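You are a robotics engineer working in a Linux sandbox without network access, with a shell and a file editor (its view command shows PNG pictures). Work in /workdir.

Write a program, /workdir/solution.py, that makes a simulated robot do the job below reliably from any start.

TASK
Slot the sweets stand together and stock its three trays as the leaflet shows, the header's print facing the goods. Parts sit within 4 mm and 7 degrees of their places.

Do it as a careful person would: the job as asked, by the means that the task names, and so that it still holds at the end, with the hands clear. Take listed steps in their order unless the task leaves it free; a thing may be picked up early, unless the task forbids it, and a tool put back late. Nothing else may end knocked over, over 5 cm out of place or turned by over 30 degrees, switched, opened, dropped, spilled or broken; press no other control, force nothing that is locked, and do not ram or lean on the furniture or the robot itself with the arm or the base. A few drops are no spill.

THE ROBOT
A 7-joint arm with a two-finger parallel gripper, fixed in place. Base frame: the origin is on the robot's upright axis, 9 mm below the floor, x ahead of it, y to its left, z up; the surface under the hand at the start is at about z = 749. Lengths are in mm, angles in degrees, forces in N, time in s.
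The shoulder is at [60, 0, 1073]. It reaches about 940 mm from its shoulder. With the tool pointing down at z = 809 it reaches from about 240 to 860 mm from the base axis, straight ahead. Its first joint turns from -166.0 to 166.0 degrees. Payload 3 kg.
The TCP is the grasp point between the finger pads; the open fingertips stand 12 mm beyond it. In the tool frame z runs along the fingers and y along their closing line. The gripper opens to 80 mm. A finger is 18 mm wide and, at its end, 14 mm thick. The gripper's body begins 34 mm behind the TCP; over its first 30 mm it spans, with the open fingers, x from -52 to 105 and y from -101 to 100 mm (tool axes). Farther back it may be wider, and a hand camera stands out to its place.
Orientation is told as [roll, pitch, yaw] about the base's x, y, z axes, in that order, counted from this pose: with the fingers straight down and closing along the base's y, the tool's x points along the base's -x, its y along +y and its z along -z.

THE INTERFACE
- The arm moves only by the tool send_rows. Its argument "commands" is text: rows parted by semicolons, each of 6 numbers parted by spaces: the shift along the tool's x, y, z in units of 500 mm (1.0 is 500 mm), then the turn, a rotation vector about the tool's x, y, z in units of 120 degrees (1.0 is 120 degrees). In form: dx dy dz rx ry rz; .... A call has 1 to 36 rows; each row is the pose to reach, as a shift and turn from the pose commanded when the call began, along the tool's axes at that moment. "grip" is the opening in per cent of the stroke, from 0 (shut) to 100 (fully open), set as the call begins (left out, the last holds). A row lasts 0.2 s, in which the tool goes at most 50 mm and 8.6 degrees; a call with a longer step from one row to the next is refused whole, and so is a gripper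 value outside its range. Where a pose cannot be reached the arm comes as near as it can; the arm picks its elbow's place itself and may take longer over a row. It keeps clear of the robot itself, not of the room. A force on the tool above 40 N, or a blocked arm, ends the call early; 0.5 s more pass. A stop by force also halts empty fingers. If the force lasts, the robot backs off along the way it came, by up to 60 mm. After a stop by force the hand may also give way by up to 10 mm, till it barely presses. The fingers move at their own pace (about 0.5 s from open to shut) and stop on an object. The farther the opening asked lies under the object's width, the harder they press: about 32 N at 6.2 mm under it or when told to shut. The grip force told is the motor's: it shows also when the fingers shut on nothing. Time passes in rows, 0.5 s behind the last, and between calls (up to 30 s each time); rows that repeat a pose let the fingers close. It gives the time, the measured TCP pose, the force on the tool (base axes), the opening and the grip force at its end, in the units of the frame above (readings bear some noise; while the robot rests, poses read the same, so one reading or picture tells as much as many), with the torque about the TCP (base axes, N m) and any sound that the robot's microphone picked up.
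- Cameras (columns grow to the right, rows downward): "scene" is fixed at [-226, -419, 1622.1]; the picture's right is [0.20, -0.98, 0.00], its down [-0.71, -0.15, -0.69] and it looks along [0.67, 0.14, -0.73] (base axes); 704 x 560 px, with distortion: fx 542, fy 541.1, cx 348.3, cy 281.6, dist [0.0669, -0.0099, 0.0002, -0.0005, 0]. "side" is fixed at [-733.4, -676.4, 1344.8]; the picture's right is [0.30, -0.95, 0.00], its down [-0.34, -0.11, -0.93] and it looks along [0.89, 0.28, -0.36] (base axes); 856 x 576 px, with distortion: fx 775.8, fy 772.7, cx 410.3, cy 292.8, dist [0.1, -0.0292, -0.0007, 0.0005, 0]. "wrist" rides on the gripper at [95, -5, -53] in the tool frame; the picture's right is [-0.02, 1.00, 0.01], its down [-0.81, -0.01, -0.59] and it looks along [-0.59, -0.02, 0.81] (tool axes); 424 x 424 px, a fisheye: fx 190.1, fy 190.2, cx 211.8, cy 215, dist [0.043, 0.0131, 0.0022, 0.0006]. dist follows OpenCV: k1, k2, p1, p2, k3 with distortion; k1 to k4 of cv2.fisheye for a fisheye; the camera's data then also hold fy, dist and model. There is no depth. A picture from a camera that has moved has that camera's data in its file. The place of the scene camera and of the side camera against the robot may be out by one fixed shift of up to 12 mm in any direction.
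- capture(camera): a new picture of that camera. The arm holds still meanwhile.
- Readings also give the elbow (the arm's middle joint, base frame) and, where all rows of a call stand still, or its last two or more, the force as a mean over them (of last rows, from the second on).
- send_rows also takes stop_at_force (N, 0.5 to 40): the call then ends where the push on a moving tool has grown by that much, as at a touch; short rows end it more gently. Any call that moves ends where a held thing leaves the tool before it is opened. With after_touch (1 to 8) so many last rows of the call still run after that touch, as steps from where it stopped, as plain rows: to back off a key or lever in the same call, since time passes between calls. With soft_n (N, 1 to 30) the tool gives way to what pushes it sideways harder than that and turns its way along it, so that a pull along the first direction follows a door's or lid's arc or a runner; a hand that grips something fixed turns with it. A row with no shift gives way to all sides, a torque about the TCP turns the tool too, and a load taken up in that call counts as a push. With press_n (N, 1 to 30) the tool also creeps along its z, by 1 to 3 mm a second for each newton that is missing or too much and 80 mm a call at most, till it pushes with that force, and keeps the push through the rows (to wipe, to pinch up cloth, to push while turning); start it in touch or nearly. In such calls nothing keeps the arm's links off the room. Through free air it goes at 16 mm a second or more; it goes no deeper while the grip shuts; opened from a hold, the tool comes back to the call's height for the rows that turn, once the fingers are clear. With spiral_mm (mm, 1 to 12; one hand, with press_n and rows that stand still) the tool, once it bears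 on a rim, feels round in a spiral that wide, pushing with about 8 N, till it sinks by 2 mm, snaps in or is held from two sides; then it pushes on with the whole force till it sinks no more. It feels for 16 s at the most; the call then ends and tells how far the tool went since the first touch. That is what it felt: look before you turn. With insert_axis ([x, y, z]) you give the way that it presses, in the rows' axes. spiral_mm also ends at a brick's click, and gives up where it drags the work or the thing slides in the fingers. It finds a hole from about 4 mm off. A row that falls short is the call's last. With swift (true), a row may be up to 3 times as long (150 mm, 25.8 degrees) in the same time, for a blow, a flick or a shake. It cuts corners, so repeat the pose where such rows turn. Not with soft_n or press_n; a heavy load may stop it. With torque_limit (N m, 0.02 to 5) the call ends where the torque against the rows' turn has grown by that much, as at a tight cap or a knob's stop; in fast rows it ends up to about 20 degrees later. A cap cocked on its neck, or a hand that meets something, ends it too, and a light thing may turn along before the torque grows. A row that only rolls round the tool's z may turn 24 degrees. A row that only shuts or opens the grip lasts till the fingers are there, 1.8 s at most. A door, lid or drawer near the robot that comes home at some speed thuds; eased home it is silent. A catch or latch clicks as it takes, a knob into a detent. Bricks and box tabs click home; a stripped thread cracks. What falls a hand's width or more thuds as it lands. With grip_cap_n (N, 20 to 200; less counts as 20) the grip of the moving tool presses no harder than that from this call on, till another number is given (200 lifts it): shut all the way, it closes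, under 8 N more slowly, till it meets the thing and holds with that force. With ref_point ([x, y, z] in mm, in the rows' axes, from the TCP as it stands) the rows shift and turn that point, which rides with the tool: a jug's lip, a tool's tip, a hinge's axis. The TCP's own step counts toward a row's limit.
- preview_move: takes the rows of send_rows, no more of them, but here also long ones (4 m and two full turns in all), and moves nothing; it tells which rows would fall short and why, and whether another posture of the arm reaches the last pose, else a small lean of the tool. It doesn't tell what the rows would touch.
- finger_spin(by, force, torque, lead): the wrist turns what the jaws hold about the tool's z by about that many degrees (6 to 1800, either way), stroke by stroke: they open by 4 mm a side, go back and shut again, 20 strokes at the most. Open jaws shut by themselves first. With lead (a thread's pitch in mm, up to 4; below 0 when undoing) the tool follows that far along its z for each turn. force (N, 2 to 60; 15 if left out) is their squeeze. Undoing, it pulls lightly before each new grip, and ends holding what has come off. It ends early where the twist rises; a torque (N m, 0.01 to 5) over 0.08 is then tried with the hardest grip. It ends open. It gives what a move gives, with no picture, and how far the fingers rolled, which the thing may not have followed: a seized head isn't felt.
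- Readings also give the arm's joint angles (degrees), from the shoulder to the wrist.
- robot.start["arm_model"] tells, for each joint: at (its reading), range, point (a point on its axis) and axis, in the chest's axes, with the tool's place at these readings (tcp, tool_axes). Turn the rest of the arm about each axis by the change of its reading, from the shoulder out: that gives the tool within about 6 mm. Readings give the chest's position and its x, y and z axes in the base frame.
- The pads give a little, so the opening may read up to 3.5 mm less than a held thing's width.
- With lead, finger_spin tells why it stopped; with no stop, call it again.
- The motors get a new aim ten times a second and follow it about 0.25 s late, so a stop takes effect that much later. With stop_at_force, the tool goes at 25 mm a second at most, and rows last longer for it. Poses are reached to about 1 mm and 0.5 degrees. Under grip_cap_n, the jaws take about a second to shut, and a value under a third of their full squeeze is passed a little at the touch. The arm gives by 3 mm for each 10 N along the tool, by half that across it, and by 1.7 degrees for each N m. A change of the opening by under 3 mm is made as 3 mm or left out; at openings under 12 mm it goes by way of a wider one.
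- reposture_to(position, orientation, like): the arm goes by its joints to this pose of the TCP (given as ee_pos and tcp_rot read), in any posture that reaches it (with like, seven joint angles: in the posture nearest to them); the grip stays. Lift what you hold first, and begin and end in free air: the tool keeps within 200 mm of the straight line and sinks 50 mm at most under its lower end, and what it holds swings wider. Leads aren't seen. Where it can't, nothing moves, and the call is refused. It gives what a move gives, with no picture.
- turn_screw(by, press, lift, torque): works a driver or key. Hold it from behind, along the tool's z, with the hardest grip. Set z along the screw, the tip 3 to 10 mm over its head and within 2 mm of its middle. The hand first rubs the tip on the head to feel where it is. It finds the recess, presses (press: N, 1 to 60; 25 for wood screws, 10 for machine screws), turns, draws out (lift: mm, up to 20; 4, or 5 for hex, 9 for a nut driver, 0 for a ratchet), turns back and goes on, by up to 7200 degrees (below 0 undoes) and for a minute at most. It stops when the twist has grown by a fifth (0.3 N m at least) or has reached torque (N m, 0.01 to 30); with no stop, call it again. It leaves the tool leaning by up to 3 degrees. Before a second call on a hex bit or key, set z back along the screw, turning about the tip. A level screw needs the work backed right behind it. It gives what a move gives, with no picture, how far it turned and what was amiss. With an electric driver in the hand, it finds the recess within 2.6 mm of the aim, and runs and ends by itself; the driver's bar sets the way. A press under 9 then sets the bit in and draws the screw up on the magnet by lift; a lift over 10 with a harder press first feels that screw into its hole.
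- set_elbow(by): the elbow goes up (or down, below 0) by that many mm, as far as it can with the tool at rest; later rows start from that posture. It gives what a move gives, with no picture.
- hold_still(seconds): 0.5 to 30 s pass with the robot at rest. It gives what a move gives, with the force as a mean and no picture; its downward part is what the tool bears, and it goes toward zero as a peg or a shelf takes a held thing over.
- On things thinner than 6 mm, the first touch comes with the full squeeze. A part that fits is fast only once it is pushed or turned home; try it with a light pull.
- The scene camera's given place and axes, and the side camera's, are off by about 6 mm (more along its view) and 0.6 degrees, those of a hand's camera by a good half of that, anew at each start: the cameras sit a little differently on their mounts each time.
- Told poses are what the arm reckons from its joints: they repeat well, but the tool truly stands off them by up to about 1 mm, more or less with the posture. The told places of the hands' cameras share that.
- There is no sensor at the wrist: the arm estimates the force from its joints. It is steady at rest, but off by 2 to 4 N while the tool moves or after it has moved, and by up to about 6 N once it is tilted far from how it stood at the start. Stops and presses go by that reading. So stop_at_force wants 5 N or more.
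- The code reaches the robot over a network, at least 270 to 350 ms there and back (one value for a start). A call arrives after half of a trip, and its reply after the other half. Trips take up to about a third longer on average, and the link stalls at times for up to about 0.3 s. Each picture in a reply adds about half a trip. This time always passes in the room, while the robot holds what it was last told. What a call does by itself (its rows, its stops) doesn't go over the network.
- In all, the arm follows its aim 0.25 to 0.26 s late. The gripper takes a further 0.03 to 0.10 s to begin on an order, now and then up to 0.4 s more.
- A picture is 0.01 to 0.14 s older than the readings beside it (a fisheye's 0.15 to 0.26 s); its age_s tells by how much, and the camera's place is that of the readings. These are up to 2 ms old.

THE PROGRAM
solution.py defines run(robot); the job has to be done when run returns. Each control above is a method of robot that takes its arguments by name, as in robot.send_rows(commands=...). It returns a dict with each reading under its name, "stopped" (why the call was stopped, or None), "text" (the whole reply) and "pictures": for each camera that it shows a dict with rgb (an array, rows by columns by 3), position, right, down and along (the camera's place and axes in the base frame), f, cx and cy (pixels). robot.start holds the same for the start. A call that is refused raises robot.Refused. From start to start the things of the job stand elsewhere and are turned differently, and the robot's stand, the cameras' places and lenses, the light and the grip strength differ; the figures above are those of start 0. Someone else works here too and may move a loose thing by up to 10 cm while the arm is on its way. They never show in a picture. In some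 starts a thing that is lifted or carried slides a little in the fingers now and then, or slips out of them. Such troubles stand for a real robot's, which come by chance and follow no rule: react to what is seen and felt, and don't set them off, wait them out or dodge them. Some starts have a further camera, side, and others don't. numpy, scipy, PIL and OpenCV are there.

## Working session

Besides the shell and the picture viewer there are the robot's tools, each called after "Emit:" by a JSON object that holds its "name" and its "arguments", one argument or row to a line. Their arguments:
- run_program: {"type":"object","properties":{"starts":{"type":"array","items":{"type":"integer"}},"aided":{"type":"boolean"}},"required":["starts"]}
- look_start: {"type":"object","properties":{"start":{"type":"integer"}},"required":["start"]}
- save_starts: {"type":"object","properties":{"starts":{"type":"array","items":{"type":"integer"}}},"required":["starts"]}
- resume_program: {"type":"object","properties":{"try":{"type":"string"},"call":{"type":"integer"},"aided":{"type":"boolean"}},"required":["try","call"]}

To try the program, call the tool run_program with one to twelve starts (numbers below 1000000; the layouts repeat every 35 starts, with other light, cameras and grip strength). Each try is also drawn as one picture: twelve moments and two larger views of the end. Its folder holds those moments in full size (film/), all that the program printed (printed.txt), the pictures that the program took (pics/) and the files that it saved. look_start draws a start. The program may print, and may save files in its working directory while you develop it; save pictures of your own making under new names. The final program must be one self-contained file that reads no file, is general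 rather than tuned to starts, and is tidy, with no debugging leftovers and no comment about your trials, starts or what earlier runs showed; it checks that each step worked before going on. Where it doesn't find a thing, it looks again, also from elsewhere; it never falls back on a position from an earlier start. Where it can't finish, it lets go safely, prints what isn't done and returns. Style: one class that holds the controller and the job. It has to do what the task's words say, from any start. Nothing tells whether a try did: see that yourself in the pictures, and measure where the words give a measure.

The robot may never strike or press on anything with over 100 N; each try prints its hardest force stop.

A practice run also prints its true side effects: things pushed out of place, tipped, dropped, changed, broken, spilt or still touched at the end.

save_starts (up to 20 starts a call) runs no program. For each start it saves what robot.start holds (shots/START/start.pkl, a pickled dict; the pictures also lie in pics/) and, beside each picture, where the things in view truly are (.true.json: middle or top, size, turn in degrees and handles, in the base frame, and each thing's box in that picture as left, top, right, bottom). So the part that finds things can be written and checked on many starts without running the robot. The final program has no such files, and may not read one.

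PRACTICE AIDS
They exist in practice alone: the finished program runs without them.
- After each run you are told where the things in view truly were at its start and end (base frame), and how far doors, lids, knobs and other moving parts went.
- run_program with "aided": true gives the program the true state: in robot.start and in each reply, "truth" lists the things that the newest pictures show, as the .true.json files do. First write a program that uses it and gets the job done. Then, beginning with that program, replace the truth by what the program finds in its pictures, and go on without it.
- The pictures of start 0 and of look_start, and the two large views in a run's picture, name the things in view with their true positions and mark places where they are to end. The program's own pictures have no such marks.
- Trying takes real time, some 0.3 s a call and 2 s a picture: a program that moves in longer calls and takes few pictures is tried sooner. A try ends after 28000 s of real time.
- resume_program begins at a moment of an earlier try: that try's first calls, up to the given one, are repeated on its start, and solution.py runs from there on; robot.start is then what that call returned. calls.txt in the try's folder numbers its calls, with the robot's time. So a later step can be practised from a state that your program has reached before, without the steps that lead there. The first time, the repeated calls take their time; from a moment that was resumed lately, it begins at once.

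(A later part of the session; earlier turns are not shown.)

View /workdir/v/a.png

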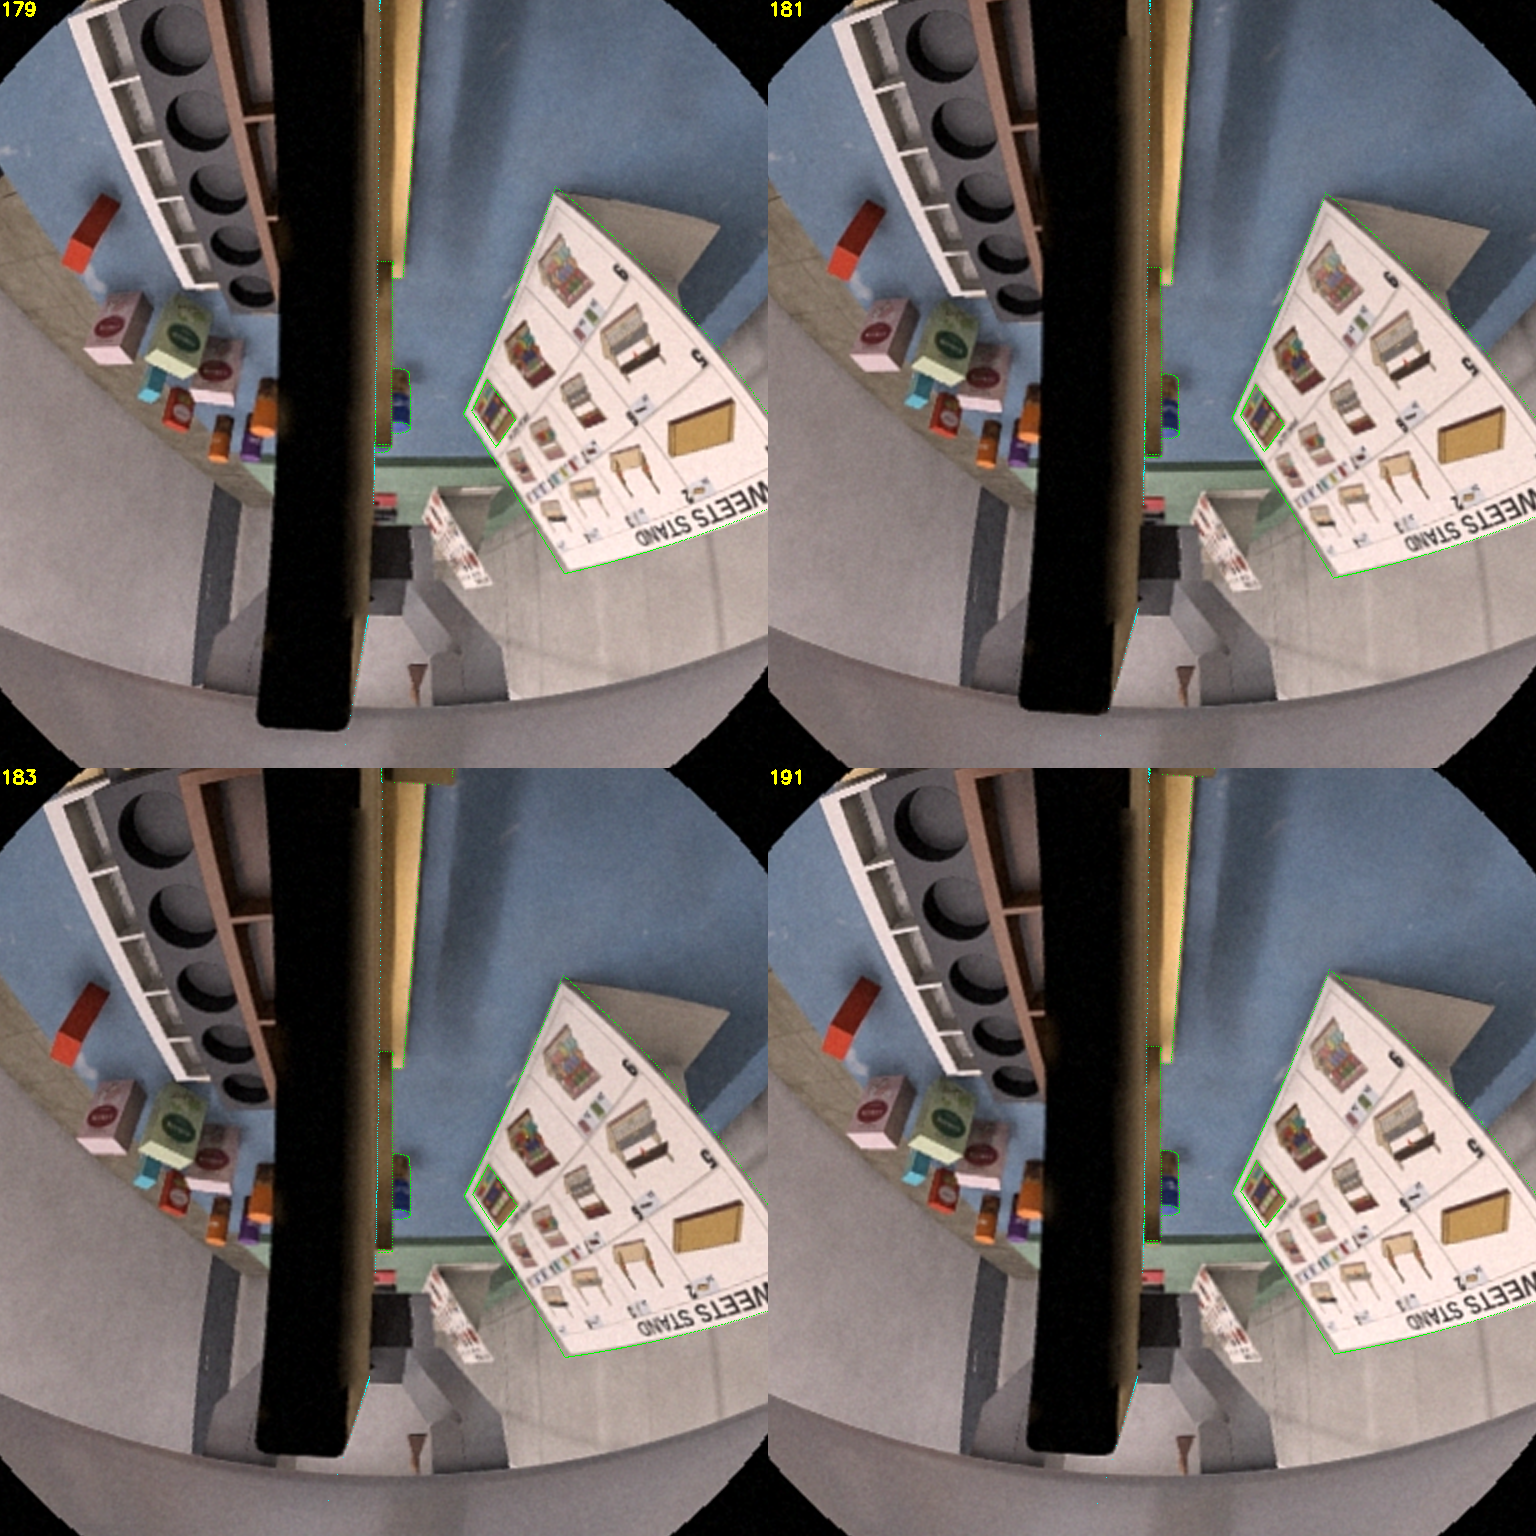

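```bash
cd /workdir && ls && wc -l src/*.py && cat src/a_head.py src/b_optics.py
```

```text
__pycache__
build.sh
common.py
dev.py
devrun.py
ed.py
fit2.pkl
fit2b.pkl
m.py
meas.py
off.py
pics
rep.sh
runs
shots
sim.py
sol.py
solution.py
src
start0
stub_full.py
t1.py
t2.py
t3.py
t4.py
t5.py
t6.py
t7.py
t8.py
t9.py
v
  239 src/a_head.py
  165 src/b_optics.py
  239 src/c_see.py
  182 src/d_move.py
  222 src/e_find.py
  417 src/f_handle.py
 1464 total
"""Slots the sweets stand together and stocks it as its leaflet shows.

Every part has an edge model. The models are found in the hand camera's pictures and fitted to
them, which also gives the table's height, the kit's size and the error of the camera's mount.
Lengths are in mm and angles in degrees; a pose is a 4 x 4 matrix in the robot's base frame.
"""
import functools
import itertools
from collections import Counter

import cv2
import numpy as np
from numpy.linalg import inv, norm
from scipy.optimize import linear_sum_assignment
from scipy.spatial import Delaunay, cKDTree
from scipy.spatial.transform import Rotation

X, Y, Z = np.eye(3)


class Record:
    """Named values."""

    def __init__(self, **values):
        self.__dict__.update(values)


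# ------------------------------------------------------------------------------------ geometry

def shift(x=0.0, y=0.0, z=0.0):
    pose = np.eye(4)
    pose[:3, 3] = x, y, z
    return pose


def turn(vector):
    """The pose that turns about a rotation vector."""
    pose = np.eye(4)
    pose[:3, :3] = cv2.Rodrigues(np.radians(np.asarray(vector, float)))[0]
    return pose


def about(pose, change):
    """A change that is given in a pose's frame, told in the base frame."""
    return pose @ change @ inv(pose)


def motion(six):
    """The pose of a shift and a rotation vector."""
    return shift(*six[:3]) @ turn(six[3:])


def amount(pose):
    """The shift and the rotation vector of a pose."""
    return np.r_[pose[:3, 3], Rotation.from_matrix(pose[:3, :3]).as_rotvec(degrees=True)]


def carried(pose, points):
    return np.asarray(points, float) @ pose[:3, :3].T + pose[:3, 3]


def heading(vector):
    return np.degrees(np.arctan2(vector[1], vector[0]))


def wrapped(angle, period=360):
    return (angle + period / 2) % period - period / 2


def tilt(up):
    """The rotation vector of the least turn that takes the upright to a direction."""
    axis = np.array([-up[1], up[0], 0])
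    return axis * np.degrees(np.arctan2(norm(axis), up[2])) / (norm(axis) + 1e-12)


def arch(heights):
    """Heights that rise a step early, sink a step late and do not dip in between."""
    padded = np.pad(heights, 1, "edge")
    heights = np.maximum.reduce([padded[:-2], heights, padded[2:]])
    return np.minimum(np.maximum.accumulate(heights), np.maximum.accumulate(heights[::-1])[::-1])


def block(x, y, depth, width, low, high):
    """The lowest and the highest corner of an upright block round (x, y)."""
    return [[x - depth / 2, y - width / 2, low], [x + depth / 2, y + width / 2, high]]


def box_corners(boxes):
    return boxes[:, list(itertools.product((0, 1), repeat=3)), [0, 1, 2]]


def depth_in(boxes, points):
    """How deep each point lies in the nearest of the boxes; below 0 outside them."""
    over = np.maximum(boxes[:, 0] - points[:, None], points[:, None] - boxes[:, 1])
    return -(norm(np.maximum(over, 0), axis=2) + np.minimum(over.max(2), 0)).min(1)


def blocked(boxes, points, eye):
    """Which points the boxes hide from the eye."""
    rays = eye - points
    slope = 1 / np.where(abs(rays) < 1e-9, 1e-9, rays)
    hidden = np.zeros(len(points), bool)
    for low, high in boxes:
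        a, b = (low + 0.05 - points) * slope, (high - 0.05 - points) * slope
        hidden |= np.minimum(a, b).max(1).clip(0) < np.maximum(a, b).min(1).clip(None, 1)
    return hidden


def skin(boxes, step):
    """Points all over the faces of the boxes."""
    points = []
    for low, high in boxes:
        lines = [np.linspace(a, b, int((b - a) / step) + 2) for a, b in zip(low, high)]
        grid = np.stack(np.meshgrid(*lines), -1).reshape(-1, 3)
        points.append(grid[((grid == low) | (grid == high)).any(1)])
    return np.vstack(points)


def patch(x, y, depth, width, height):
    """Points all over a level rectangle."""
    return np.unique(skin(np.array([block(x, y, depth, width, height, height)]), 5), axis=0)


def shape(solids, cuts=(), rings=(), least=1):
    """The model of a body of blocks: points along its edges (at least so many on each), their
    directions, and its bulk."""
    blocks = np.array(list(solids) + list(cuts), float)
    lines = [np.unique(blocks[:, :, k].round(3)) for k in range(3)]
    middles = np.stack(np.meshgrid(*[(g[1:] + g[:-1]) / 2 for g in lines], indexing="ij"), -1)
    filled = np.zeros(middles.shape[:3], bool)
    for number, (low, high) in enumerate(blocks):
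        filled[((middles > low) & (middles < high)).all(-1)] = number < len(solids)

    points, ways = [], []
    for k, (a, b) in enumerate([(1, 2), (0, 2), (0, 1)]):
        cells = np.moveaxis(np.pad(filled, 1).astype(int), k, 2)
        runs = np.diff((np.diff(np.diff(cells, axis=0), axis=1) != 0).astype(int), axis=2)
        for (i, j, first), (_, _, last) in zip(np.argwhere(runs > 0), np.argwhere(runs < 0)):
            low, high = lines[k][first] + 1.5, lines[k][last] - 1.5
            count = max(least, int((high - low) / 2))
            edge = np.zeros((count, 3))
            edge[:, a], edge[:, b] = lines[a][i], lines[b][j]
            edge[:, k] = low + (np.arange(count) + 0.5) / count * (high - low)
            points.append(edge)
            ways.append(np.tile(np.eye(3)[k], (count, 1)))
    angles = np.linspace(0, 2 * np.pi, 48, endpoint=False)[:, None]
    for *centre, radius in rings:
        points.append(centre + radius * (np.cos(angles) * X + np.sin(angles) * Y))
        ways.append(np.cos(angles) * Y - np.sin(angles) * X)

    boxes, left = [], filled.copy()
    while left.any():
        low = np.argwhere(left)[0]
        high = low + 1
        for step in np.eye(3, dtype=int):
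            while ((high + step <= filled.shape).all()
                   and filled[tuple(map(slice, low, high + step))].all()):
                high += step
        left[tuple(map(slice, low, high))] = False
        boxes.append([[g[i] for g, i in zip(lines, corner)] for corner in (low, high)])
    return Record(points=np.vstack(points), ways=np.vstack(ways), boxes=np.array(boxes),
                  size=np.array([g[-1] - g[0] for g in lines]), round=False)


def tube_shape(diameter, height):
    solids = [block(0, 0, diameter * np.cos(a), diameter * np.sin(a), 0, height)
              for a in np.radians([15, 30, 45, 60, 75])]
    model = shape(solids, rings=[(0, 0, z, diameter / 2) for z in (0, height)])
    return Record(points=model.points[-96:], ways=model.ways[-96:], boxes=np.array(solids),
                  size=np.array([diameter, diameter, height], float), round=True)


def tray_shape(pockets=(), rings=()):
    slots = [block(0, y, 25.4, 7.4, 0, 5) for y in SIDES]
    return shape([block(0, 0, 48, 231, 0, 21), block(0, 0, 48, 270, 0, 5)],
                 slots + list(pockets), rings)


def new_part(name, pose):
    """A thing in the room. seat is its pose on the base, once it has been put there."""
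    return Record(name=name, shape=SHAPES[name], pose=pose, seat=None)


# ------------------------------------------------------------------------------------- the kit
# Sizes are those of the kit's drawing; the real kit is this times a factor that is measured.
# A part's origin is the middle of its underside; on the stand, x runs to the back, y to the left.

SIDES = (122, -122)
SLOT_FLOOR = 4
POST = 77
POCKET_FLOOR = 5
RACK_FLOOR = 5
RACK_PITCH = 35
FIVE, FOUR = (90, 45, 0, -45, -90), (84, 28, -28, -84)

BASE = shape([block(0, 0, 200, 280, 0, 18)],
             [block(0, y, 181.2, 6.6, SLOT_FLOOR, 18) for y in SIDES])
BOARD = shape([block(0, 0, 180, 6, 0, 26), block(25, 0, 130, 6, 0, 56),
               block(51, 0, 78, 6, 0, 86), block(POST, 0, 26, 6, 0, 180),
               block(-66, 0, 24, 6, 0, 40), block(-14, 0, 24, 6, 0, 70),
               block(38, 0, 24, 6, 0, 100)], [block(POST, 0, 4.8, 6, 155, 180)], least=8)
HEADER = shape([block(0, 0, 4, 270, 0, 100)], [block(0, y, 4, 7, 0, 25) for y in SIDES], least=16)
RACK = shape([block(0, 0, 100, 200, 0, 23.3)], [block(x, 0, 7, 182, RACK_FLOOR, 23.3) for x in (0, -RACK_PITCH)])
SMALL_PACK = shape([block(0, 0, 21.1, 39.1, 0, 60.2)])
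LARGE_PACK = shape([block(0, 0, 31, 50, 0, 75.3)])
TUBE = tube_shape(34.2, 76)

SHEET_HEIGHT, SHEET_WIDTH, SHEET_SLOPE = 320, 452, 60
PANEL, PANEL_SCALE = np.array([50, -139, 0]), 0.365
LEAFLET = shape([block(SHEET_HEIGHT / 2, 0, SHEET_HEIGHT, SHEET_WIDTH, -0.2, 0),
                 block(*PANEL[:2], *PANEL_SCALE * BASE.size[:2], 0, 0.1)])
LEAFLET.boxes = np.array([block(x, 0, 8, SHEET_WIDTH, -0.2, 0) for x in range(4, SHEET_HEIGHT, 8)])

TIERS = [
    Record(tray="white tray", x=-66, z=26, pockets=FIVE, between=47.7, goods=SMALL_PACK,
           shape=tray_shape([block(0, y, 24.3, 42.3, POCKET_FLOOR, 21) for y in FIVE]),
           stock=["mint pack"] * 2 + ["lemon pack"] + ["cherry pack"] * 2),
    Record(tray="black tray", x=-14, z=56, pockets=FIVE, between=59, goods=TUBE,
           shape=tray_shape(rings=[(0, y, 21, 18) for y in FIVE]),
           stock=["hazelnut tube"] * 2 + ["peanut tube"] * 2 + ["raisin tube"]),
    Record(tray="brown tray", x=38, z=86, pockets=FOUR, between=58.8, goods=LARGE_PACK,
           shape=tray_shape([block(0, y, 34.3, 53.2, POCKET_FLOOR, 21) for y in FOUR]),
           stock=["rose pack"] * 2 + ["pistachio pack"] * 2)]

GOODS = [name for tier in TIERS for name in tier.stock]
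LOOSE = [tier.tray for tier in TIERS] + GOODS
SHAPES = {"base": BASE, "side board": BOARD, "header": HEADER, "rack": RACK, "leaflet": LEAFLET,
          **{tier.tray: tier.shape for tier in TIERS},
          **{name: tier.goods for tier in TIERS for name in tier.stock}}
BEARERS = {BOARD: BASE, HEADER: BOARD, **{tier.shape: BOARD for tier in TIERS},
           **{tier.goods: tier.shape for tier in TIERS}}

COLOURS = {"mint pack": (85, 176, 168), "lemon pack": (230, 220, 60), "cherry pack": (200, 52, 64),
           "hazelnut tube": (215, 112, 52), "peanut tube": (52, 78, 145),
           "raisin tube": (102, 67, 120), "rose pack": (225, 189, 194),
           "pistachio pack": (192, 204, 155), "white tray": (210, 205, 195),
           "black tray": (62, 61, 63), "brown tray": (112, 80, 60), "base": (205, 165, 108),
           "wood": (130, 95, 55), "paper": (185, 178, 170), "print": (100, 36, 46),
           "table": (65, 90, 110)}


# ------------------------------------------------------------------------------------ the robot

FINGERS_DOWN = np.diag([-1.0, 1, -1, 1])
TIP = 12
STROKE = 80
CAMERA = np.array([90, 0, -52])
SIGHT = np.array([-0.3, 0, 0.954])
ROW_UNITS = np.array([500] * 3 + [120] * 3)
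TURN_STEP = 0.5

UPPER_ARM, FOREARM, WRIST_OFFSET, HAND_LENGTH = 326.6, 392.8, 88, 207
FOREARM_KINK, FOREARM_BULGE = 12, 55
SPAN = (232, 710)
LEAST_BEND = -25
MID_TWIST, EASY_TWIST, TWIST = 45, 150, 184
LINK = np.array([80 * p / norm(p) for p in skin(np.array([block(0, 0, 2, 2, -1, 1)]), 0.25) if p[2] <= 0])

RIG = (4, 4, 5, 0.4, 0.4, 0.4, 0.04, 15)
ON_TABLE = (3, 3, 0, 0, 0, 2)
NEAR, WIDE = (5, 3, 2, 2), (10, 8, 6, 4, 3, 2, 2)
HOVER = 45
GOODS_HEIGHT = 70
ROOM = 1300
TRAVEL_MARGIN = 18


def told_pose(reading):
    pose = shift(*reading["ee_pos"])
    pose[:3, :3] = Rotation.from_euler("xyz", reading["tcp_rot"], degrees=True).as_matrix()
    return pose @ FINGERS_DOWN


def camera_pose(lens):
    pose = shift(*lens["position"])
    pose[:3, :3] = Rotation.from_matrix(np.column_stack([lens["right"], lens["down"], lens["along"]])).as_matrix()
    return pose


def hand_boxes(opening):
    """The bulk of the hand in the tool's frame; the fingers come first."""
    fingers = [block(0, side * (opening / 2 + middle), width, thick, low, high)
               for side in (1, -1)
               for middle, width, thick, low, high in [(7, 18, 14, -8, TIP), (11, 20, 18, -20, -8),
                                                       (15, 21, 24, -34, -20)]]
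    return np.array(fingers + [
        block(0, 0, 40, 204, -50, -34), block(0, 0, 54, 204, -105, -50),
        block(0, 0, 100, 190, -230, -105), block(-38, 0, 36, 42, -86, -45),
        block(90, 0, 40, 42, -88, -47), block(50, 0, 50, 20, -100, -68)])


@functools.lru_cache
def hand_skin(opening):
    """Points on the hand and on the camera's line of sight to what it holds."""
    boxes = hand_boxes(opening)
    return np.vstack([skin(boxes[:6], 4), skin(np.delete(boxes[6:], 2, 0), 6), skin(boxes[8:9], 15),
                      np.linspace(CAMERA, [20, 0, -10], 20)])


def hold(place, yaw, lean, width, cost, sink=0.0, forward=0.0):
    """A way to hold a part: where on it, the hand's turn and lean there, and what is between the fingers."""
    return Record(place=place, width=width, cost=cost,
                  pose=turn(yaw * Z) @ shift(forward, 0, -sink) @ turn(lean * Y) @ FINGERS_DOWN)


def reach_of_tips(lean):
    """How far under the TCP the fingertips of a leaning hand come."""
    return TIP * np.cos(np.radians(lean)) + 9 * abs(np.sin(np.radians(lean)))


def goods_holds(model):
    """Holds by the top; the bite is how far down the fingers come."""
    return [hold(model.size * Z, yaw, lean, model.size[1 - yaw // 90], 150 / bite - 5 + abs(lean) / 10,
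                 bite - reach_of_tips(lean), lean / 7 * (abs(lean) > 40))
            for bite in (28, 20, 16, 12, 9.5) for lean in (0, -8, 8, -16, 16, -25, 25, -35, 35, -46, 46)
            for yaw in ((0,) if model.round else (0, 90)) if bite > 6 + abs(lean) / 5]


def tray_holds(tier):
    """Holds across a tray, and with the fingers in two of its pockets."""
    return [hold((0, y, 0), 90, lean, 48, abs(y) / 10 + abs(lean) / 10, -15 - abs(lean) / 10)
            for y in (0, 25, -25, 50, -50) for lean in range(-30, 31, 10)] + [
            hold((0, y, 21), 0, lean, tier.between, 6 + abs(y) / 10 + abs(lean) / 5)
            for y in tier.pockets[1:-1] for lean in (0, -8, 8)]


def gate(point, rim, depth, slack, search):
    """A point of a part that has to get by depth past a rim, which lies so high over the point's
    place. It may be off by slack along x and y, and the way in is searched in steps of search."""
    return Record(point=np.array(point), rim=rim, depth=depth, slack=np.array(slack), search=np.array(search))


# twins are the turns after which a part is as good as before. A long part is tipped, so that it
# passes its gates one at a time. drop is how far it may slide into its seat by itself where there
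# is no room for the fingers, play how loosely it sits there, and doubt how much better a picture
# has to fit before the part counts as having slid in the fingers.
HANDLING = {
    BOARD: Record(
        twins=[0], tip=0 * X, drop=0, squeeze=200, doubt=0.05, play=(0.5, 0.2, 0.05, 1.2, 0.02, 0.1),
        rest=(1, 0.5, 0, 1.5, 0, 0.5), gates=[gate((0, 0, 0), 14, 7.5, (1.2, 0.4), (0.4, 0.6))], askew=4 * Y,
        holds=[hold((x, 0, z), 0, lean, 6, (z - 84) * 0.7 - lean / 10)
               for x, lean in [(20, -20), (23, -26), (27, -26), (30, -32), (32, -39), (32, -46)]
               for z in (84, 88, 92, 94)] + [
               hold((POST, 0, 172), yaw, lean, 6, 8 + yaw / 20 + abs(lean) / 10)
               for yaw in (0, 180) for lean in (-40, -20, 0, 20)] + [
               hold((POST, 0, 170), yaw, lean, 26, 12 + abs(lean) / 10)
               for yaw in (90, -90) for lean in range(-45, 46, 15)]),
    HEADER: Record(
        twins=[0], tip=-2 * X, drop=0, squeeze=200, doubt=0.05, play=(0.5, 4, 0.05, 0.02, 0.5, 0.2),
        gates=[gate((0, y, 0), 50, 5.5, (1, 0.4), (0, 0.7)) for y in SIDES] + [
               gate((0, y, 25), 25, 5.5, (0.3, 1), (0.6, 0)) for y in SIDES], askew=6 * X, rest=(0.5, 2, 0, 0, 3, 0.5),
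        holds=[hold((0, y * side, 91), 90 * side, lean, 4, (y / 30) ** 2 - y / 20 + abs(lean) / 6)
               for side in (1, -1) for y in range(-90, 91, 30) for lean in range(-30, 31, 10)]),
    **{tier.shape: Record(
        twins=[0, 180], tip=-2 * X, drop=0, squeeze=200, doubt=0.05, play=(0.5, 1.5, 0.05, 0.02, 0.1, 0.2),
        gates=[gate((0, y, 0), 14, 5.5, (0.6, 0.5), (0.5, 0.8)) for y in SIDES], askew=3.3 * X,
        rest=(1, 1, 0, 0, 0, 1), holds=tray_holds(tier)) for tier in TIERS},
    **{tier.goods: Record(
        twins=range(0, 360, 10 if tier.goods.round else 180), tip=0 * X, drop=11.5, squeeze=20, doubt=0.12,
        play=(0.5, 0.5, 0.05, 0.2, 0.2, 0.5), gates=[gate((0, 0, 0), 16, 4.5, (0.5, 0.5), (0.6, 0.6))], askew=4 * Y,
        rest=(1, 1, 0, 0, 0, 1), holds=goods_holds(tier.goods)) for tier in TIERS}}
PRESSES = [hold((-68, 0, 40), yaw, lean, 0, abs(lean) / 3 + abs(wrapped(yaw, 180)) / 60, -reach_of_tips(lean))
           for yaw in range(0, 360, 30) for lean in (0, 12, -12, 24, -24)]
NUDGES = [np.sqrt(k) * np.array([np.cos(2.4 * k), np.sin(2.4 * k)]) for k in (0, *range(20))]


def project(lens, points):
    """Pixels of points that are given in the camera's frame."""
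    x, y, z = np.moveaxis(points, -1, 0)
    k = lens.get("dist", np.zeros(5))
    if lens.get("model") == "fisheye":
        r = np.hypot(x, y) + 1e-9
        angle = np.arctan2(r, z)
        gain = angle * np.polyval([k[3], k[2], k[1], k[0], 1], angle ** 2) / r
        u, v = x * gain, y * gain
    else:
        a, b = x / z.clip(1), y / z.clip(1)
        r2 = (a * a + b * b).clip(0, 2)
        gain = np.polyval([k[4], k[1], k[0], 1], r2)
        u = a * gain + 2 * k[2] * a * b + k[3] * (r2 + 2 * a * a)
        v = b * gain + 2 * k[3] * a * b + k[2] * (r2 + 2 * b * b)
    return np.stack([lens["f"] * u + lens["cx"], lens.get("fy", lens["f"]) * v + lens["cy"]], -1)


def sample(image, pixels, how=cv2.INTER_LINEAR):
    return cv2.remap(image, pixels.astype(np.float32), None, how)


def tint(rgb):
    """Colours as two figures for hue and saturation and a lesser one for brightness."""
    r, g, b = np.moveaxis(np.asarray(rgb, np.float32), -1, 0)
    value = np.maximum(np.maximum(r, g), b) + 6
    return np.stack([(r - (g + b) / 2) / value, 0.87 * (g - b) / value, 0.35 * np.log(value)], -1)


def likeness(tints, colour):
    return np.exp(-0.5 * ((tints - tint(colour)) ** 2).sum(-1) / 0.2 ** 2)


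def top_face(model):
    """Points on the faces of a model that lie at its very top."""
    points = skin(model.boxes, 2.5)
    points = points[points[:, 2] > model.size[2] - 0.1]
    return points[(abs(points[:, :2]) < model.size[:2] / 2 - 1).all(1)]
```

```bash
cd /workdir && cat src/c_see.py
```

```text
class Setback(Exception):
    """A step that did not work out."""


class SweetsStand:
    """The controller and the job."""

    def __init__(self, robot):
        self.robot = robot
        self.reading = robot.start
        self.tool = told_pose(robot.start)
        self.mount = inv(self.tool) @ camera_pose(robot.start["pictures"]["wrist"])
        self.shoulder = np.add(robot.start["chest position"], robot.start["arm_model"]["point"][1])
        self.table = 742.0
        self.scale = 0.96
        self.mount_error = {name: np.eye(4) for name in robot.start["pictures"]}
        scene = robot.start["pictures"]["scene"]
        eye, along = np.array(scene["position"]), np.array(scene["along"])
        self.middle = eye + along * (self.table - eye[2]) / along[2]
        self.parts = []
        self.base = self.rack = self.leaflet = self.stock = self.area = None
        self.rack_drawn = False
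        self.steps, self.moved_aside, self.thwarted = [], [], []
        self.held = self.grip = self.task = None

    # ---------------------------------------------------------------------------------- seeing

    def note_tool(self, pose):
        if self.held:
            self.held.pose = pose @ inv(self.tool) @ self.held.pose
        self.tool = pose

    def sized(self, pose):
        """The map from the drawing's sizes in a part's frame to the base frame."""
        return pose @ np.diag([self.scale] * 3 + [1])

    def offset(self, x=0.0, y=0.0, z=0.0):
        """A shift by lengths of the drawing."""
        return shift(*self.scale * np.array([x, y, z]))

    def look(self, camera="wrist"):
        """A new picture, with its camera's pose and the pixels that show the room."""
        lens = self.robot.capture(camera=camera)["pictures"][camera]
        rgb = np.asarray(lens["rgb"], np.float32)
        told = camera_pose(lens)
        if camera == "wrist":
            self.note_tool(told @ inv(self.mount))
        rows, columns = np.indices(rgb.shape[:2])
        ring = np.hypot(columns - lens["cx"], rows - lens["cy"]).astype(int)
        light = np.bincount(ring.ravel(), rgb.mean(2).ravel()) / np.bincount(ring.ravel()).clip(1)
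        clear = np.pad((ring < np.flatnonzero(light > 15).max() - 4)[3:-3, 3:-3], 3)
        return Record(camera=camera, lens=lens, told=told, rgb=cv2.GaussianBlur(rgb, (0, 0), 0.6),
                      clear=clear.astype(np.uint8), tool=self.tool, opening=self.reading["width"])

    def eye(self, view):
        return view.told @ self.mount_error[view.camera]

    def pixels(self, view, points):
        return project(view.lens, carried(inv(self.eye(view)), points))

    def in_sight(self, view, points, parts):
        """Which of the points the picture shows, past the hand and the given parts."""
        eye = self.eye(view)[:3, 3]
        pixels = self.pixels(view, points).round().astype(int)
        columns, rows = pixels.clip(0, np.array(view.clear.shape[::-1]) - 1).T
        seen = view.clear[rows, columns] > 0
        bodies = [(view.tool, hand_boxes(view.opening)[:10] + [[-2], [2]])]
        for pose, boxes in bodies + [(self.sized(part.pose), part.shape.boxes) for part in parts]:
            back = inv(pose)
            local, origin = carried(back, points[seen]), carried(back, eye)
            hidden = blocked([(boxes[:, 0].min(0), boxes[:, 1].max(0))], local, origin)
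            hidden[hidden] = blocked(boxes, local[hidden], origin)
            seen[seen] = ~hidden
        return seen

    def edges(self, view, part, others):
        """The points on a part's edges that a picture shows, and the edges' directions."""
        points, ways, size = part.shape.points, part.shape.ways, part.shape.size
        pose = self.sized(part.pose)
        if part.shape.round:
            eye = carried(inv(pose), self.eye(view)[:3, 3])
            spread = np.degrees(np.arccos(min(1, size[0] / 2 / norm(eye[:2]))))
            line = np.linspace([size[0] / 2, 0, 2], [size[0] / 2, 0, size[2] - 2], 36)
            sides = [carried(turn(Z * (heading(eye) + a)), line) for a in (spread, -spread)]
            points, ways = np.vstack([points] + sides), np.vstack([ways, np.tile(Z, (72, 1))])
        points = carried(pose, points)
        seen = self.in_sight(view, points, others)
        return points[seen], ways[seen] @ part.pose[:3, :3].T

    def match(self, view, points, ways, reach):
        """For points on edges: how far off the picture's nearest edge is, in pixels, how much
        that counts, and how the pixel moves across the edge when the point moves."""
        pixels = self.pixels(view, points)
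        slopes = np.stack([self.pixels(view, points + 0.01 * e) - pixels for e in np.eye(3)], -1) * 100
        along = np.einsum("nij,nj->ni", slopes, ways)
        length = norm(along, axis=1) + 1e-9
        along /= length[:, None]
        across = along[:, ::-1] * [1, -1]
        steps = np.arange(-reach - 1, reach + 1.1, 0.5)
        line = pixels[:, None] + steps[:, None] * across[:, None]
        profile = sum(sample(view.rgb, line + k * along[:, None], cv2.INTER_CUBIC) for k in (-1, 0, 1)) / 3
        contrast = norm(profile[:, 2:] - profile[:, :-2], axis=2)
        contrast *= np.sqrt(100 / (profile.mean((1, 2)) + 15))[:, None]
        before, at, after, steps = contrast[:, :-2], contrast[:, 1:-1], contrast[:, 2:], steps[2:-2]
        merit = (at >= before) * (at > after) * np.sqrt((at - 2).clip(0)) * np.exp(-(steps / reach) ** 2)
        best = np.arange(len(points)), merit.argmax(1)
        before, at, after = before[best], at[best], after[best]
        miss = steps[best[1]] + (0.25 * (after - before) / (2 * at - before - after).clip(1e-6)).clip(-1, 1)
        share = length.clip(0, 1)
        a, b = cKDTree(pixels).query_pairs(3, output_type="ndarray").T
        gap = abs(((pixels[a] - pixels[b]) * across[a]).sum(1))
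        crowded = (gap > 0.4) & (gap < 2.5) & (abs((across[a] * across[b]).sum(1)) > 0.7)
        share[np.r_[a[crowded], b[crowded]]] *= 0.15
        return Record(miss=miss, share=share, sure=((at - 3) / 5).clip(0, 1) * (merit[best] > 0),
                      slope=np.einsum("ni,nij->nj", across, slopes))

    def fit(self, groups, views, spread, reaches=(8, 5, 3, 2, 2), pivot=None, rig=(0,) * 8):
        """Moves each rigid group of parts till its edges lie on those of the pictures.

        spread tells how far a group may be off along and about the axes of the pivot, which is its
        first part unless given. rig tells the same of the camera's mount, then of the kit's size
        and of the table's height. Gives for each group the share of its edges that was found."""
        moved = [part for group in groups for part in group]
        scene = moved + [part for part in self.parts if part not in moved]
        spreads = np.r_[rig, np.tile(spread, len(groups))]
        gone = np.zeros(len(spreads))
        for reach in reaches:
            pivots = [group[0].pose if pivot is None else pivot for group in groups]
            rows, matches, owners = [], [], []
            for view, (number, group) in itertools.product(views, enumerate(groups)):
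                points, ways = map(np.vstack, zip(*[self.edges(view, p, scene) for p in group]))
                if len(points) < 6:
                    continue
                found = self.match(view, points, ways, reach)
                row = np.zeros((len(points), len(spreads)))
                for first, sign, frame in ((0, -1, self.eye(view)), (8 + 6 * number, 1, pivots[number])):
                    lever = np.radians(np.cross(points - frame[:3, 3], found.slope))
                    row[:, first:first + 6] = sign * np.hstack([found.slope @ frame[:3, :3], lever @ frame[:3, :3]])
                row[:, 6] = (found.slope * (points - pivots[number][:3, 3])).sum(1)
                row[:, 7] = found.slope[:, 2]
                rows.append(row * spreads)
                matches.append([found.miss, found.share, found.sure])
                owners.append(np.full(len(points), number))
            if not rows:
                return np.zeros(len(groups))
            rows, (miss, share, sure) = np.vstack(rows), np.hstack(matches)
            left = miss
            for width in (0.6, 0.4, 0.25, 0.2):
                weighted = rows.T * share * sure / (1 + (left / (width * reach)) ** 2)
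                step = np.linalg.solve(weighted @ rows + np.eye(len(gone)), weighted @ miss - gone)
                left = miss - rows @ step
            gone += step
            step *= spreads
            self.mount_error[views[0].camera] = self.mount_error[views[0].camera] @ motion(step[:6])
            self.scale *= 1 + step[6]
            self.table += step[7]
            for group, frame, six in zip(groups, pivots, step[8:].reshape(-1, 6)):
                change = shift(z=step[7]) @ about(frame, motion(six))
                for part in group:
                    part.pose = change @ shift(*step[6] * (part.pose - frame)[:3, 3]) @ part.pose
        owners = np.concatenate(owners)
        hits = np.bincount(owners, share * sure * (abs(left) < 1), len(groups))
        return hits / (np.bincount(owners, share, len(groups)) + 3)

    def plan_view(self, views, grid, height):
        """The pictures laid on a level plane: their tints, their weights and the edges' directions."""
        points = grid + Z * (self.table + height * self.scale)
        coarse = points[::3, ::3]
        tints, weights, edges = [], [], 0
        for view in views:
            rgb = sample(view.rgb, self.pixels(view, points))
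            seen = self.in_sight(view, coarse.reshape(-1, 3), []).reshape(coarse.shape[:2])
            rays = self.eye(view)[:3, 3] - coarse
            weight = cv2.erode(seen.astype(np.uint8), None) * (
                view.lens["f"] ** 2 * rays[..., 2] / norm(rays, axis=2) ** 3).clip(0, 1) ** 1.5
            weight = cv2.resize(weight.astype(np.float32), rgb.shape[1::-1])
            slope = cv2.Sobel(rgb, -1, 1, 0) + 1j * cv2.Sobel(rgb, -1, 0, 1)
            edges = edges + weight * (slope ** 2).sum(2) / ((abs(slope) ** 2).sum(2) + 35 * (rgb.mean(2) + 15))
            tints.append(tint(rgb))
            weights.append(weight)
        total = sum(weights) + 1e-4
        return Record(tints=np.array(tints), weights=np.array(weights) / total, edges=edges / total)

    def search(self, views, centre, radius, wanted, cell=3.0, count=4):
        """The likeliest poses on the table for each wanted thing, the best first, with a score.

        A wanted thing has edge points with their directions, level patches of known colour and the
        headings to be tried."""
        line = np.arange(-radius, radius, cell)
        grid = np.stack(np.meshgrid(centre[0] + line, centre[1] + line, [0]), -1)[:, :, 0]
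        plans = {}

        def plan(height):
            if height not in plans:
                plans[height] = self.plan_view(views, grid, height)
            return plans[height]

        def gather(image, points, weights, yaw):
            cells = carried(turn(Z * yaw), points)[:, :2] * self.scale / cell
            half = int(abs(cells).max()) + 2
            kernel = np.zeros((2 * half + 1,) * 2, np.float32)
            for corner in itertools.product((0, 1), repeat=2):
                near = np.floor(cells).astype(int) + corner
                np.add.at(kernel, tuple(near.T[::-1] + half), weights * (1 - abs(cells - near)).prod(1))
            return cv2.filter2D(image, -1, kernel, borderType=cv2.BORDER_CONSTANT)

        results = []
        for thing in wanted:
            heights = thing.points[:, 2].round()
            alike = [(plan(h).weights * likeness(plan(h).tints, colour)).sum(0)
                     for points, colour in thing.patches for h in [points[0, 2].round()]]
            best, best_yaw = np.zeros((2,) + grid.shape[:2], np.float32)
            for yaw in thing.yaws:
                ways = ((thing.ways @ [1, 1j, 0]) * np.exp(1j * np.radians(yaw + 90))) ** 2 / len(heights)
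                score = sum(gather(half(plan(h).edges).astype(np.float32), thing.points[heights == h],
                                   half(ways[heights == h]), yaw)
                            for h in np.unique(heights) for half in (np.real, np.imag))
                for image, (points, _) in zip(alike, thing.patches):
                    score *= gather(image, points, 1 / len(points), yaw)
                best_yaw[score > best] = yaw
                best = np.maximum(best, score)
            found = []
            for _ in range(count):
                row, column = np.unravel_index(best.argmax(), best.shape)
                pose = shift(*grid[row, column] + Z * self.table) @ turn(Z * best_yaw[row, column])
                found.append((float(best[row, column]), pose))
                cv2.circle(best, (int(column), int(row)), int(22 / cell), 0, -1)
            results.append(found)
        return results

    @staticmethod
    def outline(model, colour):
        """What to search for to find a thing by its top."""
        level = (model.points[:, 2] > model.size[2] - 0.1) & (abs(model.ways[:, 2]) < 0.1)
        step = 180 if model.round else np.clip(600 / model.size[:2].max(), 2.5, 12)
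        return Record(points=model.points[level], ways=model.ways[level],
                      patches=[(top_face(model), colour)], yaws=np.arange(0, 180, step))
```

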